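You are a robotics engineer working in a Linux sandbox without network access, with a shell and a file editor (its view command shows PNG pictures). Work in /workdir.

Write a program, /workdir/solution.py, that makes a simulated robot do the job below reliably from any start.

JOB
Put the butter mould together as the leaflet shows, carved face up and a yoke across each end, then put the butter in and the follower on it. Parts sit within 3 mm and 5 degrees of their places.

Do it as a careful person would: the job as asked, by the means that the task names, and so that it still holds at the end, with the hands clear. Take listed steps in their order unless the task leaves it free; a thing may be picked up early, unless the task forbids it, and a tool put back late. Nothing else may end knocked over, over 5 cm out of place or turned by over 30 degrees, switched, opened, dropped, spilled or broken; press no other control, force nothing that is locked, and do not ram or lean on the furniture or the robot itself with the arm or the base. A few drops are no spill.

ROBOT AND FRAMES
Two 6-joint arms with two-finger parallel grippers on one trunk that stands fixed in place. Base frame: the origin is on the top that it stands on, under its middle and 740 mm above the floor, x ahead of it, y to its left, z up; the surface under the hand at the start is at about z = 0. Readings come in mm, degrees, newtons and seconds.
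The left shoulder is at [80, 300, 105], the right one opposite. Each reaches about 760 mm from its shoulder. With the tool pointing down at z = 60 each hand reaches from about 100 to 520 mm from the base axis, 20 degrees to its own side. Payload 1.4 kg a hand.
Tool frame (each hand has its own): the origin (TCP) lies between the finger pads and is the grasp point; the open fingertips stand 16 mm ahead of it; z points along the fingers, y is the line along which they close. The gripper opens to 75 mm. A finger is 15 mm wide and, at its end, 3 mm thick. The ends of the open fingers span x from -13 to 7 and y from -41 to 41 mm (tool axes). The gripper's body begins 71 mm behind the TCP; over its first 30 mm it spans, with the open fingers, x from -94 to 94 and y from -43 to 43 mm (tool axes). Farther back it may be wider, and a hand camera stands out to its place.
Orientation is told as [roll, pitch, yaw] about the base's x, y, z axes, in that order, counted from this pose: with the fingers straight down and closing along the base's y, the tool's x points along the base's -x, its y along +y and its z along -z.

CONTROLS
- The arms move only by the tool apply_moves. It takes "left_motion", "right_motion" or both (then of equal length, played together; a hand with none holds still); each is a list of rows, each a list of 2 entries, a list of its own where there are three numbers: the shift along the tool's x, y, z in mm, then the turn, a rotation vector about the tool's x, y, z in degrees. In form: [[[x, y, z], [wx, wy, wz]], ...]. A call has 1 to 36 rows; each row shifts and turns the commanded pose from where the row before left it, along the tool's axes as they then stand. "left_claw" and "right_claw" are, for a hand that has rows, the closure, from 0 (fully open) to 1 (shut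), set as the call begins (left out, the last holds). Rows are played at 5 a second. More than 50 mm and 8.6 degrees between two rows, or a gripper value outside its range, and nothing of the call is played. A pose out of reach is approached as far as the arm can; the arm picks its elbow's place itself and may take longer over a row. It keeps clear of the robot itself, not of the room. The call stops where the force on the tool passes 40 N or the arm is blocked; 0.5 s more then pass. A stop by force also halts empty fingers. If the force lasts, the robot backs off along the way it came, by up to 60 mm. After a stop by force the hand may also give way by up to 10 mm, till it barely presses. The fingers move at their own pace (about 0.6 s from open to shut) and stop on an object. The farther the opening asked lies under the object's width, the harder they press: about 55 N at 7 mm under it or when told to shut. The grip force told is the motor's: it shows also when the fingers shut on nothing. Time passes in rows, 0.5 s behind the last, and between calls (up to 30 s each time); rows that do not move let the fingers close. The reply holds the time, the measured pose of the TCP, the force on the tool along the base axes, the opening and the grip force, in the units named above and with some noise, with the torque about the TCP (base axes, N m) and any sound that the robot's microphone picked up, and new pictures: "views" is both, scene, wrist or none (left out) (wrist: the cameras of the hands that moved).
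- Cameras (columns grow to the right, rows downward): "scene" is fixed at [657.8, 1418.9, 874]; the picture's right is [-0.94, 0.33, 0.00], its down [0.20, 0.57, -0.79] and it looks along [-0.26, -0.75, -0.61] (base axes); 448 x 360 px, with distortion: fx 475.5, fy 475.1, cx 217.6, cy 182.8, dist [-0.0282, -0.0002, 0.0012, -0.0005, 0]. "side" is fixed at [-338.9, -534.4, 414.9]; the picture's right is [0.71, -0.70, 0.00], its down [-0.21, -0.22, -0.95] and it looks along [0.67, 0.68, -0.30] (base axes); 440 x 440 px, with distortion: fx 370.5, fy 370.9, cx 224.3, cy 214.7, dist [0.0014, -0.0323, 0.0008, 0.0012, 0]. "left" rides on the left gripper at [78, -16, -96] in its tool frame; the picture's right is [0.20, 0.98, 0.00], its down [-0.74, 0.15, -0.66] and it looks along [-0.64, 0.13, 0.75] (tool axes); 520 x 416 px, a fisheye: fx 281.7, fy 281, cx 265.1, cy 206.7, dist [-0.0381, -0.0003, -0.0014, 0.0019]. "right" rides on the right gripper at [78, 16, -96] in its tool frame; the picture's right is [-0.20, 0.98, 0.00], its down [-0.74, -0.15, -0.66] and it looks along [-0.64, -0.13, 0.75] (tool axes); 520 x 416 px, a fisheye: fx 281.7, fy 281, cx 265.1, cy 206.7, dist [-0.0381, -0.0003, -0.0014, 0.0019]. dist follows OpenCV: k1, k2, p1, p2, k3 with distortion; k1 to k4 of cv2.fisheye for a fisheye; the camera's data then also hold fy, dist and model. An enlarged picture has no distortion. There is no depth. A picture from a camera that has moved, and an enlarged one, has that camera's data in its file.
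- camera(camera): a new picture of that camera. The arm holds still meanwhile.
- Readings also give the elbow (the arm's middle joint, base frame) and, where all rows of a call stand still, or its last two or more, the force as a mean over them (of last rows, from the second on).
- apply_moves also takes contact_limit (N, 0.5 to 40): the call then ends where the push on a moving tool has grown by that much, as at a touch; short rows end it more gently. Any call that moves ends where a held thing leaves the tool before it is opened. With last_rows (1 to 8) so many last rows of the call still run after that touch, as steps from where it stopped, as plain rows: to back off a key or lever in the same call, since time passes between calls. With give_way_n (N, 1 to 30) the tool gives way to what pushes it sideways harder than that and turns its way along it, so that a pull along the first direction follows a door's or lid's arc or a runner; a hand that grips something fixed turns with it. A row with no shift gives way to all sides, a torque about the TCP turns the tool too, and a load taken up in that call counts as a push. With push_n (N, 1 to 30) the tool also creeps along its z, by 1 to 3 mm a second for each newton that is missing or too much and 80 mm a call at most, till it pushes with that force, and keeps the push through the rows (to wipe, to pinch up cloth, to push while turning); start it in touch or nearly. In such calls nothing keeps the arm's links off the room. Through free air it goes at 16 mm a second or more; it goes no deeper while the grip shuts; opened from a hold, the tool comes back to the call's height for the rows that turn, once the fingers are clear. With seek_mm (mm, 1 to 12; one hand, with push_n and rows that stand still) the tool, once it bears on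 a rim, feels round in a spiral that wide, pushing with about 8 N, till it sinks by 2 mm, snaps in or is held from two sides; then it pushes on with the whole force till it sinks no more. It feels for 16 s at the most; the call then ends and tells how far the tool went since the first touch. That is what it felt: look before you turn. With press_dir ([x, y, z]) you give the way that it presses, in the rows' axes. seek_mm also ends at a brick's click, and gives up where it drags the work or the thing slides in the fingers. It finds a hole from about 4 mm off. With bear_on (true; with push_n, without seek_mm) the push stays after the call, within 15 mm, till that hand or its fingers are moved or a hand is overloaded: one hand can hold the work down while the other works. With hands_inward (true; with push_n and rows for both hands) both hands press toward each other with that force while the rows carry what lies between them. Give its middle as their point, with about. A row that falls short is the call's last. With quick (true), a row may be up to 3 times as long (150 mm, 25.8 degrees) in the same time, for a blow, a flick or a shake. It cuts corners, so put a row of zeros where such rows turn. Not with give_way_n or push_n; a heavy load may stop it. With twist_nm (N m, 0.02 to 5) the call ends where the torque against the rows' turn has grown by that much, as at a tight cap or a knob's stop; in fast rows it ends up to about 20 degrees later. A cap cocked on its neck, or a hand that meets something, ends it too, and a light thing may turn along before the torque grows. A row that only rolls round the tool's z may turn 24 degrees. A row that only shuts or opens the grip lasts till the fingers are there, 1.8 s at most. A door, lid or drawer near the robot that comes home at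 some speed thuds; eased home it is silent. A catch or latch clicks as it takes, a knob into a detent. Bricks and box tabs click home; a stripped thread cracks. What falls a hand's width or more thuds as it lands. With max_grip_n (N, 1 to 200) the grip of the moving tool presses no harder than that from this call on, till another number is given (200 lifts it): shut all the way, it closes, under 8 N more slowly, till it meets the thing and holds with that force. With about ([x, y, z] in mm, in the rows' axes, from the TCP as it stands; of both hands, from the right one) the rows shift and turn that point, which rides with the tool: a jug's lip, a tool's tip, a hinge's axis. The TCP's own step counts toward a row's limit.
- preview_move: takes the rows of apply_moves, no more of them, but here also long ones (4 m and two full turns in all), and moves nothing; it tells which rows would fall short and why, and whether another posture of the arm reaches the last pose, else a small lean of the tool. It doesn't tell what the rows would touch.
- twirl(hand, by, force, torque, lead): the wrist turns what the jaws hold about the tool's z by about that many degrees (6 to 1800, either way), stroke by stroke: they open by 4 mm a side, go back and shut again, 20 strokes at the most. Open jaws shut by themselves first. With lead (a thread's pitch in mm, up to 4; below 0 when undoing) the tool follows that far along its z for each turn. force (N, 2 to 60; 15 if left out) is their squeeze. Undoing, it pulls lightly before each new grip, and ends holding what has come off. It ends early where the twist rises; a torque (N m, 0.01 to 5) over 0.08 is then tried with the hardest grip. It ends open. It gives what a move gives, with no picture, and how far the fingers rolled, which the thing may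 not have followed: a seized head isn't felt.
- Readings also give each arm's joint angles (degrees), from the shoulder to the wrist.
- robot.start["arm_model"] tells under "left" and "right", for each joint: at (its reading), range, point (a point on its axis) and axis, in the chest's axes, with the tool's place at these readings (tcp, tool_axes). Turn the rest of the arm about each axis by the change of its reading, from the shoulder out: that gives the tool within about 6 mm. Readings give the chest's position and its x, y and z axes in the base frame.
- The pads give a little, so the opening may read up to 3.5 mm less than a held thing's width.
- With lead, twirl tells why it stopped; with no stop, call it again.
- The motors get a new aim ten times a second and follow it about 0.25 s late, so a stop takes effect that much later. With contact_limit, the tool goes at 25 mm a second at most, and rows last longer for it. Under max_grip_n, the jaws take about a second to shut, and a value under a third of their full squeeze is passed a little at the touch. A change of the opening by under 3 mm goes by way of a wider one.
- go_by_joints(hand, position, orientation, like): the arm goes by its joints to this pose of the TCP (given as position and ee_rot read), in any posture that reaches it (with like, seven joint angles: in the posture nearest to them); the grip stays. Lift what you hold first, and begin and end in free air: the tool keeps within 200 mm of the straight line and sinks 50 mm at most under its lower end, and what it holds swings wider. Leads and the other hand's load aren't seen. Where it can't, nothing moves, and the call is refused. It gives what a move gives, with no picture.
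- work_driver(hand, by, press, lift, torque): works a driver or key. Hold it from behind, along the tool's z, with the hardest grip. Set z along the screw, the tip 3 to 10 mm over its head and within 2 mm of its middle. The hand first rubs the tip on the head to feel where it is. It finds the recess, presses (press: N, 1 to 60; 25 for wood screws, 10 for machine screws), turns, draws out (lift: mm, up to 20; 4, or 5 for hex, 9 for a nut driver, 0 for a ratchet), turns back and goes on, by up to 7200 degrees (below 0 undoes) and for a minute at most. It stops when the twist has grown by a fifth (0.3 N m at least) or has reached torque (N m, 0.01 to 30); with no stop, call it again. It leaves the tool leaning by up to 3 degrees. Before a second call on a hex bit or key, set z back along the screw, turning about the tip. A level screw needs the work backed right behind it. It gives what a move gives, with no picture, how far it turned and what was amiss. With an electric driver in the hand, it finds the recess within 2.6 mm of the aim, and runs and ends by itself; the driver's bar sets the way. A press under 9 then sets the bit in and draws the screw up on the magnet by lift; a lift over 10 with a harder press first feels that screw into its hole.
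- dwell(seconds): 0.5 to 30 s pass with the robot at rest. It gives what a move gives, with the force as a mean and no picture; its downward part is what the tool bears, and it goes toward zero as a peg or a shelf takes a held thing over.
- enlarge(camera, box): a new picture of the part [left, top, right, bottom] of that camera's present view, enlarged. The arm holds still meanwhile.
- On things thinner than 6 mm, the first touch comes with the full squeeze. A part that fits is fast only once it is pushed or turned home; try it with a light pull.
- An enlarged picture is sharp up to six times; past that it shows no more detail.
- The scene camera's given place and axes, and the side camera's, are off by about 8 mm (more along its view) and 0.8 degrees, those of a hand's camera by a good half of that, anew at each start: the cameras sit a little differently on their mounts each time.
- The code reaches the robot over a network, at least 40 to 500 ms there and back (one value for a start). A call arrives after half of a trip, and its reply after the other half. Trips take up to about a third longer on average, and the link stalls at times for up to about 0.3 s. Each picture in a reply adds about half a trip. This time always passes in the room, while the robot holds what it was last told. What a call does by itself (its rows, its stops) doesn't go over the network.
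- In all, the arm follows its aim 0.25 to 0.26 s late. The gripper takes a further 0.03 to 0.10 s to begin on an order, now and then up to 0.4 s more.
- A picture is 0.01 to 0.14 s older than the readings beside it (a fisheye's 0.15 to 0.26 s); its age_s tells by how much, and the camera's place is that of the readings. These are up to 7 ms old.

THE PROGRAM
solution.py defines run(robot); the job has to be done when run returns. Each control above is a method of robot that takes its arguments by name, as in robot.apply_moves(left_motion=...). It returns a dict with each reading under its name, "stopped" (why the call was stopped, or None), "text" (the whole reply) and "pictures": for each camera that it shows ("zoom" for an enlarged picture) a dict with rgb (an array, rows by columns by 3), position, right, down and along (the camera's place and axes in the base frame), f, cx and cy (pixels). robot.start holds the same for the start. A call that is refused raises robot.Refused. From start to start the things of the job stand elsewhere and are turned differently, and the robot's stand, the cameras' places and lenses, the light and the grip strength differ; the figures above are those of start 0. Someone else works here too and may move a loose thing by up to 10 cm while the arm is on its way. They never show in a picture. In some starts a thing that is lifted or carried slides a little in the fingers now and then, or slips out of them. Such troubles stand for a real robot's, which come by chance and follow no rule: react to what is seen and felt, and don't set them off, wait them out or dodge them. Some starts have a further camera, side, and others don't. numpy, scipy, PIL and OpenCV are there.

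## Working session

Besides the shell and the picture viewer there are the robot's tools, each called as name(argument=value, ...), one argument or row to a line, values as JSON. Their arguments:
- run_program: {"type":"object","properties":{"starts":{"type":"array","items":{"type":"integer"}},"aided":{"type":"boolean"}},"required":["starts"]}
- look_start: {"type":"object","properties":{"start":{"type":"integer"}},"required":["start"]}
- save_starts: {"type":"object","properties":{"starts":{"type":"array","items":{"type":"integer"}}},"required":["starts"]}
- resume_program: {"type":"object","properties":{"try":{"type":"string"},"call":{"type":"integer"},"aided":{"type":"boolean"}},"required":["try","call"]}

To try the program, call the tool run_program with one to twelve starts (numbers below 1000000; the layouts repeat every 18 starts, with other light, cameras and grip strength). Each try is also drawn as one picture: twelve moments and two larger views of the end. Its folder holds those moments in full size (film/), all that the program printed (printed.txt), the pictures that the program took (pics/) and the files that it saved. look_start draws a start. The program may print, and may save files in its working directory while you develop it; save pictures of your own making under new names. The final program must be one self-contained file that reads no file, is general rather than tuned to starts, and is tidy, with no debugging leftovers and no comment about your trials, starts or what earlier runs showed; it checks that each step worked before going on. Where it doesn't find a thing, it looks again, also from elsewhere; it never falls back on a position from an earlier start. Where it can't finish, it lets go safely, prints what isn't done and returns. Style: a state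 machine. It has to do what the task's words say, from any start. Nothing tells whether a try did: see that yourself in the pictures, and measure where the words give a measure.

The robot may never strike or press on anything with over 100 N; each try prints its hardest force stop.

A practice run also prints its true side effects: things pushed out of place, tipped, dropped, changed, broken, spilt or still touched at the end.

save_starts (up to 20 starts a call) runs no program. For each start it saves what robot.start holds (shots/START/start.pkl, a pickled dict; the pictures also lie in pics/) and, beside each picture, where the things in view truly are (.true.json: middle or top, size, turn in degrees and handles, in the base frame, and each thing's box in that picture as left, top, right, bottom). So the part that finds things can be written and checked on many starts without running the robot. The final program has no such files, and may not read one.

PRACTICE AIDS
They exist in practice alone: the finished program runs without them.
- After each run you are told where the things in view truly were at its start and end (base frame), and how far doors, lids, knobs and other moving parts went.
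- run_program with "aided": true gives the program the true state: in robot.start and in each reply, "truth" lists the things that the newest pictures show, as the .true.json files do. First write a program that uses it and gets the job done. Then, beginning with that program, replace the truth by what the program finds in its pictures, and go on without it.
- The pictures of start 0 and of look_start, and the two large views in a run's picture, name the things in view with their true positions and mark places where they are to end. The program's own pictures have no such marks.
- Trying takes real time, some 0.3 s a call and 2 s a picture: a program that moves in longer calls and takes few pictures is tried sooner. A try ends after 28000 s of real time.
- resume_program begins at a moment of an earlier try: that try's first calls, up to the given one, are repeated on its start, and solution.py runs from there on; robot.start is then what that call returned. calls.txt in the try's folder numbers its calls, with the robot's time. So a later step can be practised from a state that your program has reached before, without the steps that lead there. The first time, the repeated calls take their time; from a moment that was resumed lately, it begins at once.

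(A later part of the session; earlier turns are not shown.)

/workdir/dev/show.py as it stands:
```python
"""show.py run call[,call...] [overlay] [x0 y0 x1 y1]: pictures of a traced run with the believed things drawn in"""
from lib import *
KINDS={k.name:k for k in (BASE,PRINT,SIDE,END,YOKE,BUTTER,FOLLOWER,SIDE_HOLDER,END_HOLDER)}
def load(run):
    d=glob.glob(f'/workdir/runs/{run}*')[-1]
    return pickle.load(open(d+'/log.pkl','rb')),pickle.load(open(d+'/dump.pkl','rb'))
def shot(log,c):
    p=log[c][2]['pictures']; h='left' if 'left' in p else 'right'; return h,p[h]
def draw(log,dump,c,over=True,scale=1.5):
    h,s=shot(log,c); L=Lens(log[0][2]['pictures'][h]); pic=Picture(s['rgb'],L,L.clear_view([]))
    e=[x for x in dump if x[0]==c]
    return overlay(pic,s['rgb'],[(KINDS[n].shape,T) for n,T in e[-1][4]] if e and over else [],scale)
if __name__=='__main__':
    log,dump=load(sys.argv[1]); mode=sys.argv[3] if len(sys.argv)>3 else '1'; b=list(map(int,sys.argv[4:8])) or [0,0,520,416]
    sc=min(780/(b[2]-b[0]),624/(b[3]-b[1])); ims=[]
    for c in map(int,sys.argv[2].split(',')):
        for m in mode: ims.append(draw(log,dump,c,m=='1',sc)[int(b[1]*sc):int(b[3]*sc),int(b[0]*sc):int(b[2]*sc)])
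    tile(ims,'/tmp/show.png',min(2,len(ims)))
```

```bash
cd /workdir; sed -n '/^\[12[0-9] /,/^\[21[0-9] /p' runs/025_start411/trace.txt | grep -v "glide want\|track base\|== SEARCH\|== RECOVER" | cut -c1-170 | head -90
```

```text
[123 274s] !! Setback the end board did not go in
[124 279s] == EXAMINE end board
[126 287s]   track end board True s1.6 q0.76 [ 2.9  2.7  0.3  0.1 -0.2 -0.2] q0.76 [ 3.3  3.4  0.2  0.6 -0.4 -0.4]
[126 287s]   EXAMINED True change [ 0.2  0.1 -0.2  0.  -0.1 -0. ] dist 318 facing 0.86
[127 295s] == CARRY end board
[128 297s]   track end board True s2.1 q0.72 [ 1.1  0.6  1.1  0.9 -0.3  0.1] q0.74 [ 1.8  0.7  0.8  1.  -2.   0.1]
[128 297s] == INSERT end board
[129 300s]   track end board True s7.0 q0.69 [ 0.9  0.3  0.8  0.5 -0.2  0.1] q0.80 [2.4 0.1 6.  2.5 5.  0.2]
[129 300s] !! Setback the end board has slid in the hand
[130 303s] == EXAMINE end board
[132 310s]   track end board True s0.5 q0.66 [-0.3 -3.1  0.  -1.2  0.3 -1.2] q0.65 [ 0.2 -4.1  0.1 -1.9 -0.2 -1.8]
[132 310s]   EXAMINED True change [-5.5 -0.   3.4 -0.1  6.9  0.2] dist 271 facing 1.00
[133 317s] == CARRY end board
[134 319s]   track end board True s1.9 q0.68 [ 0.2  0.  -0.9 -1.1  0.6  0.6] q0.74 [ 4.9 -0.2 11.2  0.6  2.1  0.4]
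[134 319s] == INSERT end board
[135 321s]   track end board True s3.9 q0.67 [ 0.2 -0.   0.4 -0.1  0.5 -0.1] q0.82 [ 2.9 -0.3  9.2  1.4  4.  -0.2]
[135 321s] !! Setback the end board has slid in the hand
[136 326s] == EXAMINE end board
[138 333s]   track end board True s1.1 q0.80 [ 0.8  2.3 -0.2 -1.2 -0.4  1.1] q0.81 [ 0.3  1.1 -0.1 -1.8 -0.1  1.7]
[138 333s]   EXAMINED True change [-2.  -0.   5.9 -0.3  1.6 -0.5] dist 268 facing 0.90
[139 341s] == CARRY end board
[140 343s]   track end board True s3.8 q0.70 [-0.5  0.1  0.4 -1.   0.8 -0.3] q0.88 [ 3.  -0.  10.9  0.3  3.2 -0.5]
[140 343s] !! Setback the end board has slid in the hand
[141 346s] == EXAMINE end board
[143 352s]   track end board True s0.6 q0.79 [ 0.1  3.7 -0.1  0.  -0.1  0. ] q0.79 [ 0.1  4.  -0.2  0.  -0.1  0. ]
[143 352s]   EXAMINED True change [-3.4 -0.1  8.1  0.   2.4 -0. ] dist 372 facing 1.00
[144 359s] == CARRY end board
[145 361s]   track end board True s1.8 q0.73 [-0.3  0.1 -0.1 -1.2  0.2  0.5] q0.64 [5.7 0.  4.3 0.5 0.7 0.3]
[145 361s] == INSERT end board
[146 364s]   track end board True s0.7 q0.71 [-0.2  0.  -0.1 -0.3  0.2 -0.1] q0.74 [ 2.8 -0.2  4.7  1.3  4.5 -0.4]
[147 369s]    settle want [-2.  -2.5 66. ] got [-1.8 -4.3 65.7] [10.1  5.9 -0.4] F [0.8 0.1 0.1]
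[166 393s]   track end board True s1.1 q0.79 [-0.3  0.1 -0.6 -0.2 -0.3  0.5] q0.79 [-2.   0.1 -1.4 -0.3  0.5  0.8]
[166 393s]   SPLAY 2.7 q0.86 [-0.1 -0.3 -0.8 -2.1 -0.2  0.4] q0.83 [-0.2 -0.1 -0.6 -0.6  0.2  0.3]
[171 401s]   track end board True s0.6 q0.73 [-0.2  0.2  0.2 -0.   0.3  0.1] q0.70 [-2.8  0.3 -0.7 -0.1  2.   0.4]
[171 401s] == RELEASE end board
[172 403s]    grip (24,) w 24.4 N 0.1
[173 405s]    glide err [ 0.6 -1.   0.2] [ 0.2 -0.  -0.2] w 24.4
[173 405s] == INSPECT end board
[174 406s]   track end board True s0.7 q0.76 [-1.  -0.   1.2  0.2 -0.2 -0.3] q0.76 [-1.6  0.1  1.2  0.3  0.4 -0.5]
[175 410s]   track end board True s0.4 q0.80 [-0.1 -0.6  0.  -0.1  0.1  0.1]
[175 410s] sits end board [-0.7 -0.1  1.1  0.1 -0.4 -0.4] m1.8 True
[175 410s] == CHOOSE 
[175 410s] plan end board right x 0 lean 21 seat 0 cost 0.9 [ 275.7 -204.5    8.3]
[175 410s] == CALIBRATE end board
[175 410s] == APPROACH end board
[176 414s] == GRIP end board
[177 416s]   track end board True s0.6 q0.87 [ 0.9 -0.   0.1 -0.   0.3  0.1]
[178 419s]    glide err [ 1.2 -0.3  0.3] [ 0.1 -0.  -0.1] w 36.3
[179 420s]    grip (0, 200) w 9.2 N 57.3
[180 422s]    glide err [ 0.6 -0.   1.3] [ 0.1 -0.3  0. ] w 9.2
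[180 422s] == CARRY end board
[181 425s]   track end board True s6.3 q0.65 [-0.3 -0.3 -0.5 -0.6 -0.3 -0.6] q0.85 [-6.6  0.6 12.2 -2.5 -5.1 -1. ]
[181 425s] !! Setback the end board has slid in the hand
[182 427s] == EXAMINE end board
[184 434s]   track end board True s0.6 q0.82 [ 0.  -3.6 -0.2 -0.7 -0.   0.7]
[184 434s]   EXAMINED True change [-2.7 -0.  11.3  0.1  3.4 -0.1] dist 294 facing 0.96
[185 441s] == CARRY end board
[186 443s]   track end board True s4.8 q0.67 [ 0.5  0.   1.2 -0.2 -0.  -0.2] q0.90 [-5.1  0.1 12.9  0.2 -4.9 -0.5]
[186 443s] !! Setback the end board has slid in the hand
[187 446s] == EXAMINE end board
[189 453s]   track end board True s0.4 q0.67 [-0.1 -1.6 -0.1  0.3  0.1 -0. ] q0.67 [-0.  -1.7 -0.1  0.4  0.1  0. ]
[189 453s]   EXAMINED True change [-2.8 -0.   9.9 -0.   3.1  0. ] dist 328 facing 1.00
[190 460s] == CARRY end board
[191 462s]   track end board True s5.2 q0.70 [-0.3 -0.2  0.7  1.6 -0.2  0.4] q0.84 [-4.9 -0.1 10.7 -0.2 -5.7  0.1]
[191 462s] !! Setback the end board has slid in the hand
[192 465s] == EXAMINE end board
[194 472s]   track end board True s0.7 q0.75 [-0.  -2.8 -0.2 -0.3  0.1  0.5] q0.75 [-0.  -2.9 -0.3 -0.3  0.   0.7]
[194 472s]   EXAMINED True change [-2.5 -0.1 10.7  0.1  4.4 -0.2] dist 291 facing 0.95
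[195 479s] == CARRY end board
[196 481s]   track end board True s5.4 q0.62 [-2.1 -0.2  0.  -0.1  0.5 -0.3] q0.87 [-4.4 -0.  11.4  0.3 -6.1 -0.6]
[196 481s] !! Setback the end board has slid in the hand
[197 484s] == EXAMINE end board
[199 491s]   track end board True s0.7 q0.90 [ 0.1 -4.  -0.1 -0.5  0.1  0.8]
[199 491s]   EXAMINED True change [-2.4 -0.1 11.4  0.1  3.2 -0.1] dist 347 facing 0.94
[200 498s] == CARRY end board
[201 500s]   track end board True s3.0 q0.77 [ 0.6 -0.3  1.   1.8  0.7  0.2] q0.84 [-5.2 -0.3 12.1 -0.1 -1.1 -0.2]
[201 500s] == INSERT end board
[202 502s]   track end board True s1.1 q0.78 [ 0.3 -0.1 -0.2  0.6  0.2 -0.2] q0.68 [-7.7  0.3  2.4  0.1  3.7 -1. ]
[203 507s]    settle want [-2.  -2.5 66. ] got [-2.1 -2.6 66.8] [10.   6.  -0.5] F [ 0.3  0.5 -0.3]
```

```bash
cd /workdir; for s in 405 406 409; do echo "--- $s"; grep -B16 "side board did not go in" runs/025_start$s/trace.txt | cut -c1-130 | head -18; done
```

```text
--- 405
[90 188s]    glide want [ 5.4 -2.5  6.5] got [-1.1 -4.4  8.4] [10.2  2.8 -0.2] F [-3.8 -0.3  2. ]
[91 189s]    glide want [ 7.9 -1.9  6.5] got [ 1.4 -4.   8.2] [10.3  2.9 -0. ] F [-2.5 -1.3  1.6]
[92 190s]    glide want [ 7.9 -1.9  6.5] got [ 3.4 -2.8  8.1] [10.   1.   0.2] F [ 2.1  2.3 -1.8]
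[93 191s]    glide want [ 5.7 -2.8  6.5] got [ 3.1 -3.1  8.3] [10.1  0.6  0.2] F [ 2.   1.1 -1.2]
[94 192s]    glide want [4.1 2.6 6.5] got [ 2.8 -1.2  7.9] [10.8  0.4  0. ] F [-1.1 -1.3 -0.4]
[95 194s]    glide want [2.7 5.5 6.5] got [2.5 0.2 8.2] [11.3  0.1 -0.1] F [ 2.2 -1.3 -2.4]
[96 194s]    glide want [1.5 7.4 6.5] got [2.  0.4 8.9] [11.5 -0.1 -0.1] F [ 2.6  0.1 -1.6]
[97 196s]    glide want [0.7 9.2 6.5] got [1.9 1.1 9.2] [11.8 -0.2 -0.1] F [ 0.5 -2.1 -0.8]
[98 198s]    glide want [-0.2 10.2  6.5] got [-2.   2.2  8.2] [1.5 0.5 0.2] F [ 2.5 -0.8 -2.4]
[99 198s]    glide want [1.6 9.1 6.5] got [-1.9  2.2  8.5] [1.5 0.6 0.2] F [ 0.  -1.2 -0.5]
[100 199s]    glide want [3.4 8.1 6.5] got [-0.4  1.8  7. ] [1.2 0.8 0.3] F [-2.9 -2.1  0.9]
[101 200s]    glide want [4.1 6.4 4.5] got [-0.5  1.7  4.9] [0.8 1.3 0.2] F [-0.9 -1.8  2.6]
[102 201s]    glide want [2.1 2.2 2.5] got [-3.1  0.1  4.7] [0.4 1.2 0.1] F [ 2.9  0.4 -0.3]
[103 202s]    glide want [ 2.3  1.  -2.5] got [-3.1  1.3  2.2] [-0.3  1.3  0.3] F [ 2.7 -0.6  8.5]
[104 208s]    glide want [1.2 0.2 1.7] got [-6.3  0.1  2.7] [-0.1  1.6 -0.3] F [-1.7  0.1  2.3]
[105 209s]    glide want [ 0.  -0.  -2.5] got [-7.2  0.6  1.3] [-0.1  1.5  0.2] F [ 3.2 -0.2  8.3]
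[105 209s] !! Setback the side board did not go in
--- 406
[44 105s]    glide want [ 2.  -6.   6.5] got [ 1.  -2.9  7.4] [ 9.1  1.7 -0. ] F [-4.5  3.1  7.3]
[45 106s]    glide want [ 2.8 -6.6  6.5] got [ 1.2 -2.6  7.5] [ 8.9  1.8 -0.2] F [-4.5  2.   6.2]
[46 107s]    glide want [ 3.5 -7.2  6.5] got [ 1.1 -3.6  7.9] [ 9.4  0.6 -0.2] F [ 1.5 -0.6  7.2]
[47 108s]    glide want [ 3.2 -6.9  6.5] got [ 1.2 -4.   8. ] [ 9.5  0.5 -0.1] F [0.3 0.2 5.9]
[48 109s]    glide want [ 3.2 -0.9  6.5] got [ 2.4 -2.5  8. ] [10.3  0.5 -0.1] F [-0.2 -1.6  3.9]
[49 111s]    glide want [2.1 3.1 6.5] got [ 2.5 -1.3  8.6] [11.1  0.2 -0.3] F [ 0.4 -1.9  4. ]
[50 112s]    glide want [0.8 6.4 6.5] got [ 1.9 -0.1  9.2] [11.6 -0.  -0.4] F [ 0.  -2.2  3.8]
[51 113s]    glide want [0.1 8.5 6.5] got [1.8 0.3 9.3] [11.9 -0.  -0.3] F [ 0.3 -3.1  2.9]
[52 115s]    glide want [-0.6  8.5  6.5] got [0.9 0.4 9.6] [ 1.6  0.2 -0.3] F [-0.6  0.  10. ]
[53 116s]    glide want [-0.5  8.5  6.5] got [0.9 0.3 9.6] [ 1.5  0.2 -0.2] F [-0.5 -1.3 10.7]
[54 117s]    glide want [-0.4  8.5  6.5] got [1.2 0.5 9.6] [ 1.5  0.2 -0.1] F [-0.7 -0.9  9.5]
[55 118s]    glide want [-0.6  7.2  4.5] got [1.2 0.1 9.5] [ 1.1  0.1 -0.1] F [-0.8 -0.1 15.7]
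[56 119s]    glide want [-0.9  3.   5.3] got [0.6 0.  9.9] [ 0.4  0.1 -0.3] F [ 1.5 -1.4 11.1]
[57 124s]    glide want [1.2 0.2 7.5] got [ 5.4  0.6 11.4] [-0.9 -0.8 -0.2] F [-1.9  0.5  3.5]
[58 125s]    glide want [-0.  -0.   5.3] got [ 5.1  0.7 10.6] [-0.6 -1.1  0.1] F [-1.4 -2.3  6.6]
[59 126s]    glide want [-2.1 -0.4 -2.5] got [3.4 0.1 5.3] [-0.5 -1.1  0.1] F [-2.1 -0.3 21.4]
[59 126s] !! Setback the side board did not go in
--
--- 409
[46 131s]    glide want [ 4.6 -5.5  6.5] got [-1.1 -2.   5.4] [9.4 2.6 0.4] F [-2.1  1.4  3.1]
[47 132s]    glide want [ 7.  -6.5  6.5] got [-0.2 -2.9  5.2] [9.4 2.9 0.3] F [-4.1  1.8  3.7]
[48 134s]    glide want [ 7.4 -6.5  6.5] got [ 0.4 -2.3  5.3] [9.6 1.5 0.3] F [-1.5 -0.1  6. ]
[49 135s]    glide want [ 6.3 -6.7  6.5] got [ 0.2 -2.5  5.5] [9.6 1.2 0.1] F [-1.2 -0.4  4.5]
[50 137s]    glide want [ 6.1 -1.2  6.5] got [ 1.9 -1.3  6.4] [10.5  0.8  0.2] F [-0.4 -3.4  0.6]
[51 138s]    glide want [5.4 1.9 6.5] got [ 1.9 -0.7  6.5] [10.7  0.7  0.3] F [ 0.8 -3.7  2.7]
[52 140s]    glide want [4.7 4.7 6.5] got [2.2 1.1 7. ] [11.   0.4  0.6] F [ 1.6 -3.   0.4]
[53 141s]    glide want [3.7 6.5 6.5] got [1.9 3.1 7.5] [11.   0.4  0.7] F [ 1.3 -3.9  0.2]
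[54 144s]    glide want [2.9 6.9 6.5] got [0.2 4.3 5.9] [0.8 0.8 0.5] F [ 0.1 -0.4  4.7]
[55 145s]    glide want [3.5 6.1 6.5] got [0.5 4.3 6.1] [0.6 0.7 0.4] F [-0.6  0.3  2.6]
[56 146s]    glide want [3.9 5.2 6.5] got [0.4 4.1 5.8] [0.4 0.8 0.4] F [-0.8  0.5  3.1]
[57 147s]    glide want [4.4 3.1 4.5] got [0.7 4.1 5.3] [-0.   0.6  0.4] F [ 0.3 -0.1  6.5]
[58 148s]    glide want [1.8 0.1 1.8] got [1.9 3.9 4.8] [-0.7 -0.1  0.4] F [2.2 0.4 6.9]
[59 150s]    glide want [ 0.1 -1.2 -2.5] got [2.5 2.7 3.6] [-1.  -0.4  0.3] F [ 0.6 -0.3 23.4]
[60 155s]    glide want [ 1.4 -2.8  0.4] got [3.5 3.  5.1] [-1.1 -0.7 -0.3] F [-0.9 -0.8  9.6]
[61 157s]    glide want [ 0.  -0.  -2.5] got [3.9 3.3 4.2] [-0.8 -0.7 -0.1] F [-2.4 -2.4 23.5]
[61 157s] !! Setback the side board did not go in
```

```bash
cd /workdir; sed -n '/^\[203 /,/^\[232 /p' runs/025_start411/trace.txt | grep -v "track base" | cut -c1-150 | tail -16; cd dev; timeout 200 python3 show.py 025_start411 181,201 01 130 60 390 330
```

```text
[223 535s] == RELEASE end board
[224 537s]    grip (24,) w 24.4 N 0.0
[225 539s]    glide err [-0.4 -1.3 -1.4] [-0.2  0.  -0.1] w 24.4
[225 539s] == INSPECT end board
[226 540s]   track end board True s0.8 q0.79 [ 0.7  0.1  1.4  0.   0.6 -0.8] q0.75 [-0.7  0.5  6.4 -0.  -0.8 -1.6]
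[227 544s]   track end board True s0.4 q0.73 [ 0.3 -0.  -0.  -0.   0.1  0.2] q0.75 [-0.7  0.9 -0.7  0.1  1.4  1.7]
[227 544s] sits end board [ 0.8 -0.1  0.9 -0.   0.7 -0.6] m2.0 True
[227 544s] == SEARCH 
[227 544s] == CHOOSE 
[227 544s] plan yoke right x 0 lean 0 seat 1 cost 1.6 [ 429.3 -231.3   -0.2]
[227 544s] == CALIBRATE yoke
[227 544s] == APPROACH yoke
[228 549s] == GRIP yoke
[230 553s]    glide err [ 0.3 -0.4 -0.6] [ 0.  -0.3  0. ] w 39.9
[231 554s]    grip (0, 200) w 13.2 N 57.1
[232 556s]    glide err [-0.3  0.2 -0.4] [-0.  -0.2  0. ] w 13.2
```

View /tmp/show.png

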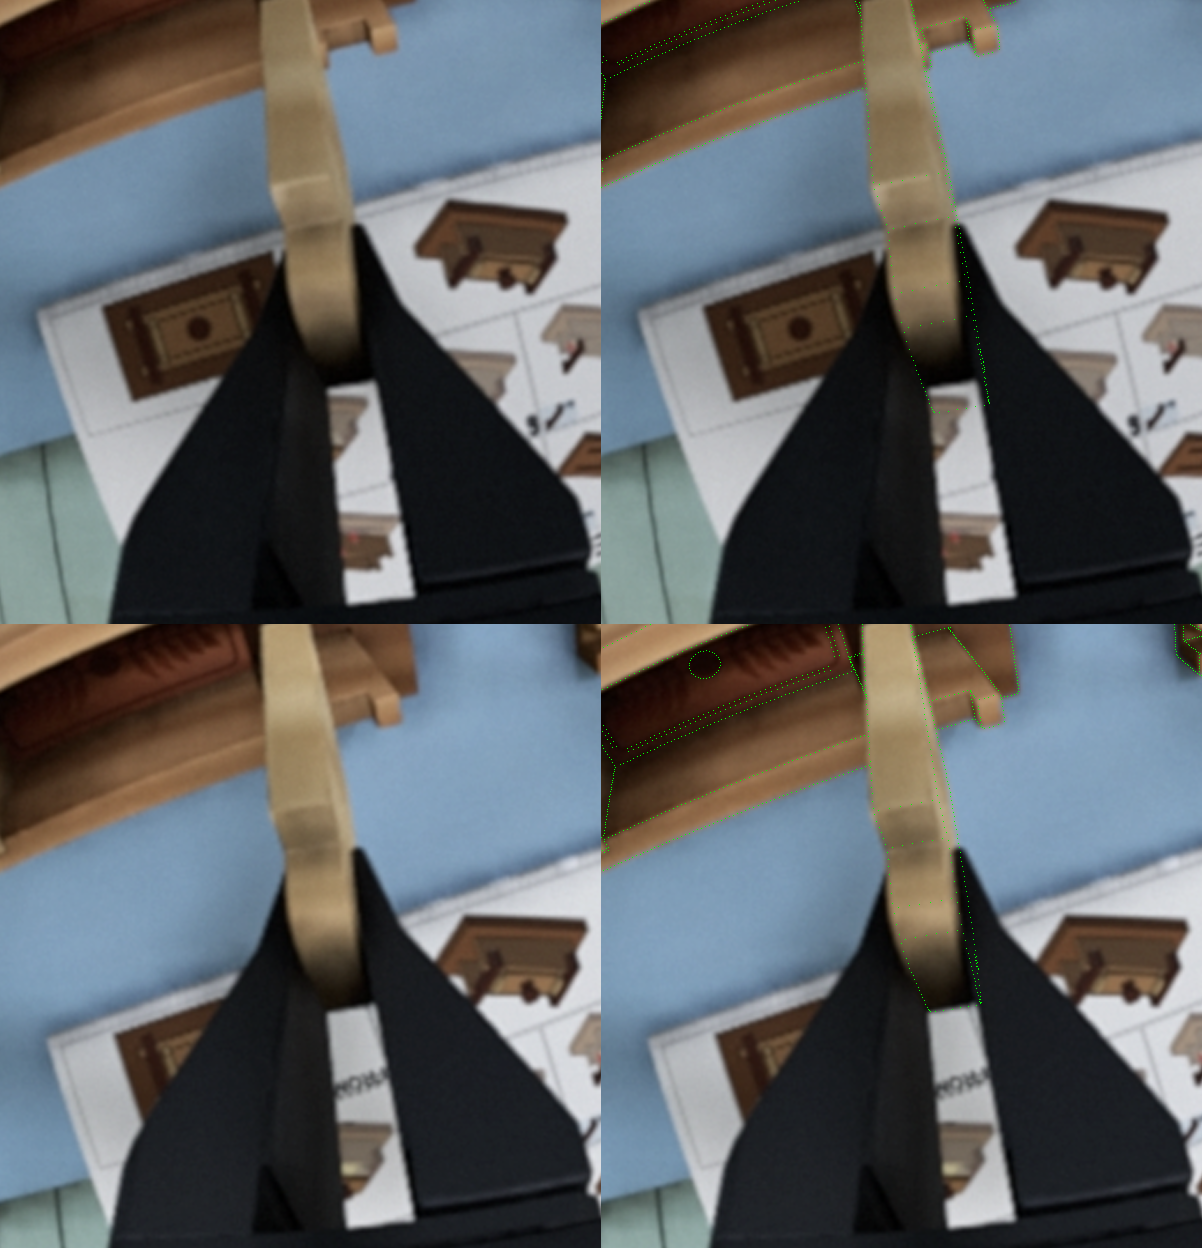

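```bash
cd /workdir; for s in 407 410; do echo "--- $s"; grep -B5 -A0 "not in its seat yet" runs/025_start$s/trace.txt | cut -c1-170; grep "EXAMINED" runs/025_start$s/trace.txt; done; echo; grep -h "HELDFIT" runs/025_*/trace.txt | sed 's/.*HELDFIT//' | sort | awk '{printf "%s |", $0; if (NR%2==0) print ""}' | cut -c1-140 | grep "yoke\|end b"
```

```text
--- 407
[270 391s]    glide want [ 0.6 -0.3 -2.5] got [-0.8 -0.5 -0.5] [ 0.2  0.7 -0.5] F [-0.3 -0.9 10.6]
[271 392s]    glide want [-0.8 -0.5 -0.5] got [-1.  -0.9  0.2] [ 0.2  0.7 -0.5] F [-0.  -0.4  4.2]
[271 392s]   track base True s0.6 q0.89 [ 0.4  0.6 -0.  -0.1  0.   0. ]
[271 392s]   track end board True s6.4 q0.66 [-0.3 -0.   0.3  0.1  0.5  0.1] q0.74 [ 1.3 -0.1  1.9  0.3 -6.1  0.2]
[271 392s]   HELDFIT end board m7.9 [-0.4 -0.2  2.5 -0.  -5.3 -0.6]
[271 392s] !! Setback the end board is not in its seat yet
--
[300 446s]    glide want [-0.4 -0.6 -2.5] got [1.3 0.6 0.3] [ 0.2 -0.7 -0.3] F [ 0.1 -1.  12.3]
[301 447s]    glide want [1.3 0.6 0.3] got [1.3 0.2 0.8] [ 0.3 -0.8 -0.2] F [ 0.2 -0.   5. ]
[301 447s]   track base True s0.7 q0.83 [-0.5  0.3 -0.3 -0.2 -0.   0. ]
[301 447s]   track end board True s5.9 q0.65 [-0.7 -0.   0.4  0.   0.6  0. ] q0.75 [ 1.6 -0.1  2.2  0.1 -6.   0.1]
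[301 447s]   HELDFIT end board m7.5 [ 0.1 -0.3  2.9 -0.2 -5.2 -0.2]
[301 447s] !! Setback the end board is not in its seat yet
--
[331 501s]    glide want [ 0.   0.  -2.5] got [-0.7 -0.2  0.4] [ 0.3  0.4 -0.5] F [0.2 0.9 9.4]
[332 502s]    glide want [-0.7 -0.2  0.4] got [-0.8 -0.3  0.9] [ 0.4  0.4 -0.5] F [-0.2 -1.1  7.2]
[332 502s]   track base True s0.5 q0.91 [-0.2  0.4 -0.1 -0.1 -0.1  0.1]
[332 502s]   track end board True s4.9 q0.60 [-0.4  0.  -0.2 -0.   0.7 -0. ] q0.75 [ 0.5 -0.   1.2  0.1 -5.4 -0. ]
[332 502s]   HELDFIT end board m7.5 [-0.5 -0.3  2.7 -0.4 -4.8 -0.5]
[332 502s] !! Setback the end board is not in its seat yet
[84 172s]   EXAMINED True change [-1.2  0.1 11.7 -0.1  0.3 -0.1] dist 367 facing -0.90
[274 406s]   EXAMINED True change [ 5.7 -0.1  0.1  0.1 -5.1 -0.1] dist 347 facing 0.98
[304 461s]   EXAMINED True change [ 4.3 -0.1  0.8  0.2 -4.8  0.3] dist 281 facing 0.92
[335 517s]   EXAMINED True change [ 5.1 -0.   1.2  0.1 -3.8  0.2] dist 366 facing 0.97
--- 410
[239 530s]    glide want [ 0.3 -0.6 29.5] got [-1.   0.2 30.1] [-0.2  0.7  0.3] F [-2.2 -1.8  0.5]
[240 532s]    glide want [ 0.6 -0.4 23.5] got [-0.4 -0.3 23.9] [-0.2  0.8  0.3] F [-2.7 -1.3 -0.6]
[241 533s]    glide want [-0.4 -0.3 23.9] got [-0.6 -0.2 23.8] [-0.1  0.8  0.3] F [-1.6  0.7 -0.3]
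[241 533s]   track base True s1.5 q0.80 [ 2.1  0.5  0.6 -0.2  0.2  0. ]
[241 533s]   track butter False s0.0 q0.49 [-0.8  1.2 -1.1  0.2 -1.3 -0. ] q0.52 [-4.8  0.8  6.7  0.4 -4.4  0.2]
[241 533s] !! Setback the butter is not in its seat yet
--
[272 607s]    glide want [ 2.1 -0.4 30.6] got [-3.4 -0.8 33.4] [-0.1  1.2  0.3] F [-0.6  0.1  0.3]
[273 609s]    glide want [ 2.4  0.  23.5] got [-4.1 -0.7 25.7] [0.  1.4 0.3] F [-0.2  0.3 -0.3]
[274 610s]    glide want [-4.1 -0.7 25.7] got [-5.1 -1.5 26.6] [-0.1  1.3  0.4] F [ 1.1  1.8 -2.6]
[274 610s]   track base True s1.2 q0.76 [ 0.1 -0.2  0.2 -0.3  0.4  0.3] q0.68 [ 0.4 -0.3  0.4 -0.5  0.3  0.1]
[274 610s]   track butter False s0.0 q0.29 [-0.8  1.3 -1.2 -0.1 -1.5 -0.1] q0.57 [-4.3  1.5  5.   0.4 -7.   0.2]
[274 610s] !! Setback the butter is not in its seat yet
--
[311 716s]    glide want [ 1.  -0.2 29.3] got [-2.1 -0.5 28. ] [-0.1  1.   0.1] F [-0.9 -0.5 -0.7]
[312 717s]    glide want [ 1.4  0.1 23.5] got [-2.7 -0.6 23.8] [-0.   1.   0.1] F [-1.3 -0.1  1. ]
[313 718s]    glide want [-2.7 -0.6 23.8] got [-2.8 -0.8 23.4] [-0.   1.   0.2] F [-1.4 -0.5 -0.4]
[313 718s]   track base True s1.3 q0.76 [ 0.7 -0.5  0.4 -0.   0.4  0.3] q0.73 [ 1.  -0.6  0.7 -0.   0.3 -0. ]
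[313 718s]   track butter False s0.0 q0.47 [ 2.2 -1.3 -1.   0.3  2.2 -0.4] q0.57 [ 5.9 -1.2  7.7 -0.3  3.9  0.1]
[313 718s] !! Setback the butter is not in its seat yet
[244 548s]   EXAMINED True change [-1.5 -0.1 -4.4  0.1 35.4 -0. ] dist 358 facing 1.00
[277 623s]   EXAMINED True change [-0.4 -0.1 -6.5  0.8 33.  -0. ] dist 263 facing 0.89
[316 732s]   EXAMINED True change [-1.1 -0.2 -4.4 -0.1 34.7  0.6] dist 293 facing 0.98

 butter m6.7 [ 1.8  1.2 -4.4  0.1 -2.3 -0.2] | end board m1.0 [0.3 0.2 0.8 0.6 0.  0.1] |
 end board m1.2 [ 0.6 -0.2  0.8 -0.  -0.3 -0.1] | end board m1.2 [ 0.9 -0.2  0.6 -0.3 -0.3 -0.3] |
 end board m1.5 [-1.2  0.4 -0.2  0.2  0.4  0.4] | end board m1.5 [-1.3 -0.3  0.4  0.3  0.3  0. ] |
 end board m1.6 [ 1.4  0.2  0.2  0.1 -0.9  0.3] | end board m1.6 [ 1.4  0.5  0.2  0.4 -0.7 -0. ] |
 end board m1.7 [ 1.2 -0.3  0.7 -0.  -0.9  0.3] | end board m1.7 [-0.9  0.1  1.  -0.1  0.8  0.1] |
 end board m2.0 [ 0.1  0.2  1.6 -0.4 -0.4  0.2] | end board m2.1 [-1.5  0.2  1.   0.1  0.9  0.4] |
 end board m2.1 [-1.9 -0.2 -0.4 -0.1  0.6  0.4] | end board m2.2 [-1.9  0.3  0.5  0.5  0.8 -0.6] |
 end board m2.4 [ 1.7 -0.1  1.2 -0.3 -0.7 -0.5] | end board m2.5 [ 1.9  0.2  1.1  0.4 -0.9 -0.3] |
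 end board m2.5 [-2.2  0.1  0.7  0.2  0.8  0.2] | end board m2.5 [-2.3 -0.6 -0.1 -0.8  1.3 -0.3] |
 end board m2.7 [ 2.3 -0.3  0.7 -0.5 -0.8 -0.1] | end board m2.8 [-2.6 -0.5 -0.  -0.2  0.7  0.4] |
 end board m2.9 [-2.5  0.7  0.6 -0.1  1.  -0.6] | end board m3.4 [ 3.1  0.2  0.7  0.3 -1.2 -0.4] |
 end board m7.5 [ 0.1 -0.3  2.9 -0.2 -5.2 -0.2] | end board m7.5 [-0.5 -0.3  2.7 -0.4 -4.8 -0.5] |
 end board m7.9 [-0.4 -0.2  2.5 -0.  -5.3 -0.6] | follower m1.3 [-0.3  0.5 -0.3  0.4  0.8  0.1] |
 side board m2.8 [-0.9  0.4  0.3 -0.4 -0.9  0. ] | yoke m0.8 [ 0.  -0.5 -0.5 -0.3  0.2  0.2] |
 yoke m0.9 [ 0.  -0.2 -0.2  0.6 -0.1 -0.4] | yoke m1.3 [ 0.1  0.8  0.8 -0.  -0.   0.2] |
 yoke m1.3 [ 0.7  0.5  0.3 -0.2  0.1  0.3] | yoke m1.5 [ 1.   0.5 -0.8 -0.3 -0.3  0.2] |
 yoke m1.7 [ 0.8 -0.3 -1.2 -0.1 -0.2  0.1] | yoke m1.9 [ 1.1  0.3 -0.8 -0.3 -0.9  0.3] |
 yoke m1.9 [ 1.2  0.5 -0.7  0.1 -0.7  0.1] | yoke m2.0 [ 1.3 -0.9  0.4  0.1 -0.1 -0.5] |
 yoke m2.1 [ 1.4  0.6 -0.7 -0.1 -0.5 -0.4] | yoke m2.2 [ 1.4  0.1 -1.  -0.4 -0.8  0.1] |
 yoke m2.3 [ 0.6 -1.7 -0.6 -2.2  0.1 -0.3] | yoke m2.4 [ 1.5  0.3 -1.5 -0.6 -0.4  0.1] |
 yoke m2.4 [ 2.   1.2 -0.   0.6  0.   0.2] | yoke m2.5 [-0.8  0.7 -1.8 -0.5  0.5  0. ] |
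 yoke m2.5 [-1.1 -0.4 -1.2  0.5  1.  -0.2] | yoke m2.5 [-2.   0.7 -1.2 -0.4  0.3 -0.4] |
 yoke m2.7 [ 2.  -0.5 -1.3  0.7 -0.4 -0.3] | yoke m2.8 [-0.8 -0.3 -2.1 -0.2  0.6  0.3] |
 yoke m3.1 [ 2.9 -0.1 -0.4 -0.3 -0.5 -0.3] | yoke m3.5 [ 2.2 -0.5 -2.2 -0.3 -0.5 -0.7] |
 yoke m3.5 [-1.7  0.2  2.3  1.1  0.7  0.3] | yoke m3.6 [ 2.4  1.9 -0.5  1.1  1.2 -0.5] |
 yoke m3.7 [-1.8  0.7 -2.2 -0.2  1.1 -0.2] | yoke m3.8 [ 2.3  0.5 -1.8  0.2 -1.2 -0.6] |
 yoke m3.8 [-3.1 -0.1 -1.4  0.1  0.9  0.2] | yoke m5.6 [-3.2  0.7  4.1  0.   0.4 -0.4] |
```

```bash
cd /workdir; sed -n '/^\[22[0-9] /,/^\[37[0-9] /p' runs/025_start410/trace.txt | grep -v "glide want\|track base\|== SEARCH\|== RECOVER\|settle" | cut -c1-150 | head -75; cd dev; timeout 200 python3 show.py 025_start410 241,244 01
```

```text
[221 493s]    glide err [-1.  -1.  -0.7] [-0.2  0.1 -0.1] w 72.5
[222 497s]    grip (0, 20) w 46.8 N 15.8
[223 499s]    glide err [-0.2 -1.1  0.5] [-0.1 -0.2 -0.2] w 46.8
[223 499s] == CARRY butter
[224 506s]   track butter True s2.3 q0.81 [0.8 1.9 1.2 0.2 0.1 0.3]
[224 506s] == INSERT butter
[225 508s]   track butter True s0.8 q0.80 [ 0.1  0.2  0.4  0.1 -0.   0.2] q0.80 [0.1 0.2 0.4 0.1 0.  0.2]
[241 533s]   track butter False s0.0 q0.49 [-0.8  1.2 -1.1  0.2 -1.3 -0. ] q0.52 [-4.8  0.8  6.7  0.4 -4.4  0.2]
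[241 533s] !! Setback the butter is not in its seat yet
[242 539s] == EXAMINE butter
[244 548s]   track butter True s1.6 q0.73 [-0.  -8.6 -0.1 -0.1 -0.  -0. ] q0.71 [ 0.  -8.9 -0.2 -0.1 -0.1 -0.1]
[244 548s]   EXAMINED True change [-1.5 -0.1 -4.4  0.1 35.4 -0. ] dist 358 facing 1.00
[245 554s] == CARRY butter
[245 554s] == SET_DOWN butter
[246 558s]   track butter True s0.6 q0.76 [ 0.7  0.  -0.6  0.1 -0.  -0.1] q0.78 [ 0.8 -0.1 -0.6  0.1 -0.  -0.2]
[247 561s]    glide err [2.9 1.9 2.9] [ 0.3 -0.9  0.3] w 46.8
[248 562s]    glide err [ 1.3  0.5 -0.3] [ 0.2 -0.8  0.2] w 46.8
[248 562s] == RELEASE butter
[249 564s]    grip (61,) w 60.8 N 0.0
[250 565s]    glide err [ 2.4 -0.3  2.4] [ 0.2 -1.1 -0. ] w 60.8
[250 565s] == CHOOSE 
[250 565s] plan butter right x 0 lean 28 seat 0 cost 3.0 [ 403.  -241.8    0.7]
[250 565s] == CALIBRATE butter
[250 565s] == APPROACH butter
[251 568s] == GRIP butter
[253 572s]    glide err [-0.8 -1.  -0.9] [-0.1 -0.1 -0.1] w 72.9
[254 576s]    grip (0, 20) w 46.8 N 15.7
[255 577s]    glide err [-1.7 -2.9 -1.4] [-0.1  0.3 -0.5] w 46.8
[255 577s] == CARRY butter
[256 581s]   track butter True s1.0 q0.57 [ 0.4 -1.3 -0.1 -0.6 -0.   1.4] q0.66 [ 0.5  2.9  4.2  4.1 -4.8  4.1]
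[256 581s] == INSERT butter
[257 584s]   track butter True s1.3 q0.78 [-0.1  0.4  0.3  0.7  0.2 -0.5] q0.78 [-0.2  0.5  0.4  0.8  0.2 -0.5]
[274 610s]   track butter False s0.0 q0.29 [-0.8  1.3 -1.2 -0.1 -1.5 -0.1] q0.57 [-4.3  1.5  5.   0.4 -7.   0.2]
[274 610s] !! Setback the butter is not in its seat yet
[275 615s] == EXAMINE butter
[277 623s]   track butter True s1.7 q0.79 [-0.1 -5.2  0.1 -0.9  0.1 -1. ] q0.79 [-0.1 -5.2  0.1 -0.9  0.1 -1. ]
[277 623s]   EXAMINED True change [-0.4 -0.1 -6.5  0.8 33.  -0. ] dist 263 facing 0.89
[278 630s] == CARRY butter
[278 630s] == SET_DOWN butter
[279 634s]   track butter True s2.0 q0.97 [ 2.5 -0.4  0.   0.3  0.3 -0.2]
[280 637s]    glide err [1.7 4.6 0.2] [ 0.7 -0.9 -0.1] w 46.8
[281 638s]    glide err [-0.1  1.8  0.3] [-0.   0.   0.3] w 46.8
[281 638s] == RELEASE butter
[282 639s]    grip (61,) w 60.8 N 0.1
[283 642s]    glide err [3.3 2.5 1.9] [ 0.3 -0.9  0.1] w 60.8
[284 646s]   track side board True s0.6 q0.83 [ 0.5  0.1 -0.8  0.2  0.  -0. ]
[284 646s]   track side board True s0.2 q0.74 [-0.1  0.1  0.1 -0.  -0.  -0.1] q0.80 [ 0.2 -0.   1.2  0.2  1.8 -0.2]
[284 646s]   track end board None s0.0
[284 646s]   track end board True s0.7 q0.74 [ 0.   0.4  0.6  0.1  0.  -0. ] q0.77 [-0.6 -0.   1.5  1.   0.7 -0.5]
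[284 646s]   track print block None s0.0
[284 646s]   track yoke True s0.6 q0.83 [ 0.4 -0.  -0.5 -0.  -0.1 -0.2]
[284 646s]   track yoke None s0.0
[285 650s]   track side board True s0.3 q0.84 [-0.1  0.2 -0.4  0.   0.  -0.1]
[285 650s]   track side board True s0.2 q0.84 [ 0.2 -0.  -0.   0.1 -0.2  0. ]
[285 650s]   track end board True s1.4 q0.79 [-0.3 -0.7  0.8  0.2 -0.1 -0.1] q0.83 [-0.1 -0.8  0.2  0.6 -1.   0.3]
[285 650s]   track end board True s0.4 q0.75 [ 0.4  0.2 -0.  -0.   0.  -0.1] q0.77 [-0.2  1.7 -2.5  0.3  1.5  0.7]
[285 650s]   track print block None s0.0 q0.66 [-0.   0.8 -0.3 -0.   0.1  0.1] q0.58 [-2.1 -1.5  0.7 -1.  -3.5 -2.5]
[285 650s]   track yoke True s0.7 q0.93 [ 0.1 -0.5 -0.8 -0.  -0.1 -0.2]
[285 650s]   track yoke True s0.8 q0.88 [-0.7  0.2 -0.2 -0.  -0.   0.2]
[286 656s]   track side board True s0.7 q0.80 [ 0.2  0.5 -0.2 -0.1  0.  -0.1]
[286 656s]   track side board None s0.0 q0.46 [-0.2  0.1 -0.2  0.1  0.5 -0.2]
[286 656s]   track end board None s0.0
[286 656s]   track end board None s0.0 q0.68 [ 0.5 -0.  -0.2 -0.   0.1 -0. ] q0.69 [-0.1 -0.4  0.1 -0.3  1.2 -0.4]
[286 656s]   track print block None s0.0
[286 656s]   track yoke True s0.6 q0.73 [ 0.3 -0.3 -0.2  0.1  0.2 -0.2] q0.77 [ 0.2 -0.3 -2.1  0.5  1.1 -0.2]
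[286 656s]   track yoke None s0.0
[286 656s]   FALLEN butter True 3 [ 403.3 -161.5   18. ] up [0. 0. 1.]
[286 656s] == CHOOSE 
[286 656s] sits butter [208.1  98.2 -35.6  -0.1   0.1 -22.8] m251.7 False
[286 656s] plan butter right x 0 lean 14 seat 0 cost 1.6 [ 403.3 -161.5    0. ]
[286 656s] == CALIBRATE butter
[286 656s] == APPROACH butter
[287 670s] == GRIP butter
[290 678s]    glide err [-0.1 -0.4 -0.9] [-0.4  0.1 -0.1] w 72.5
[291 681s]    grip (0, 20) w 46.8 N 15.8
```

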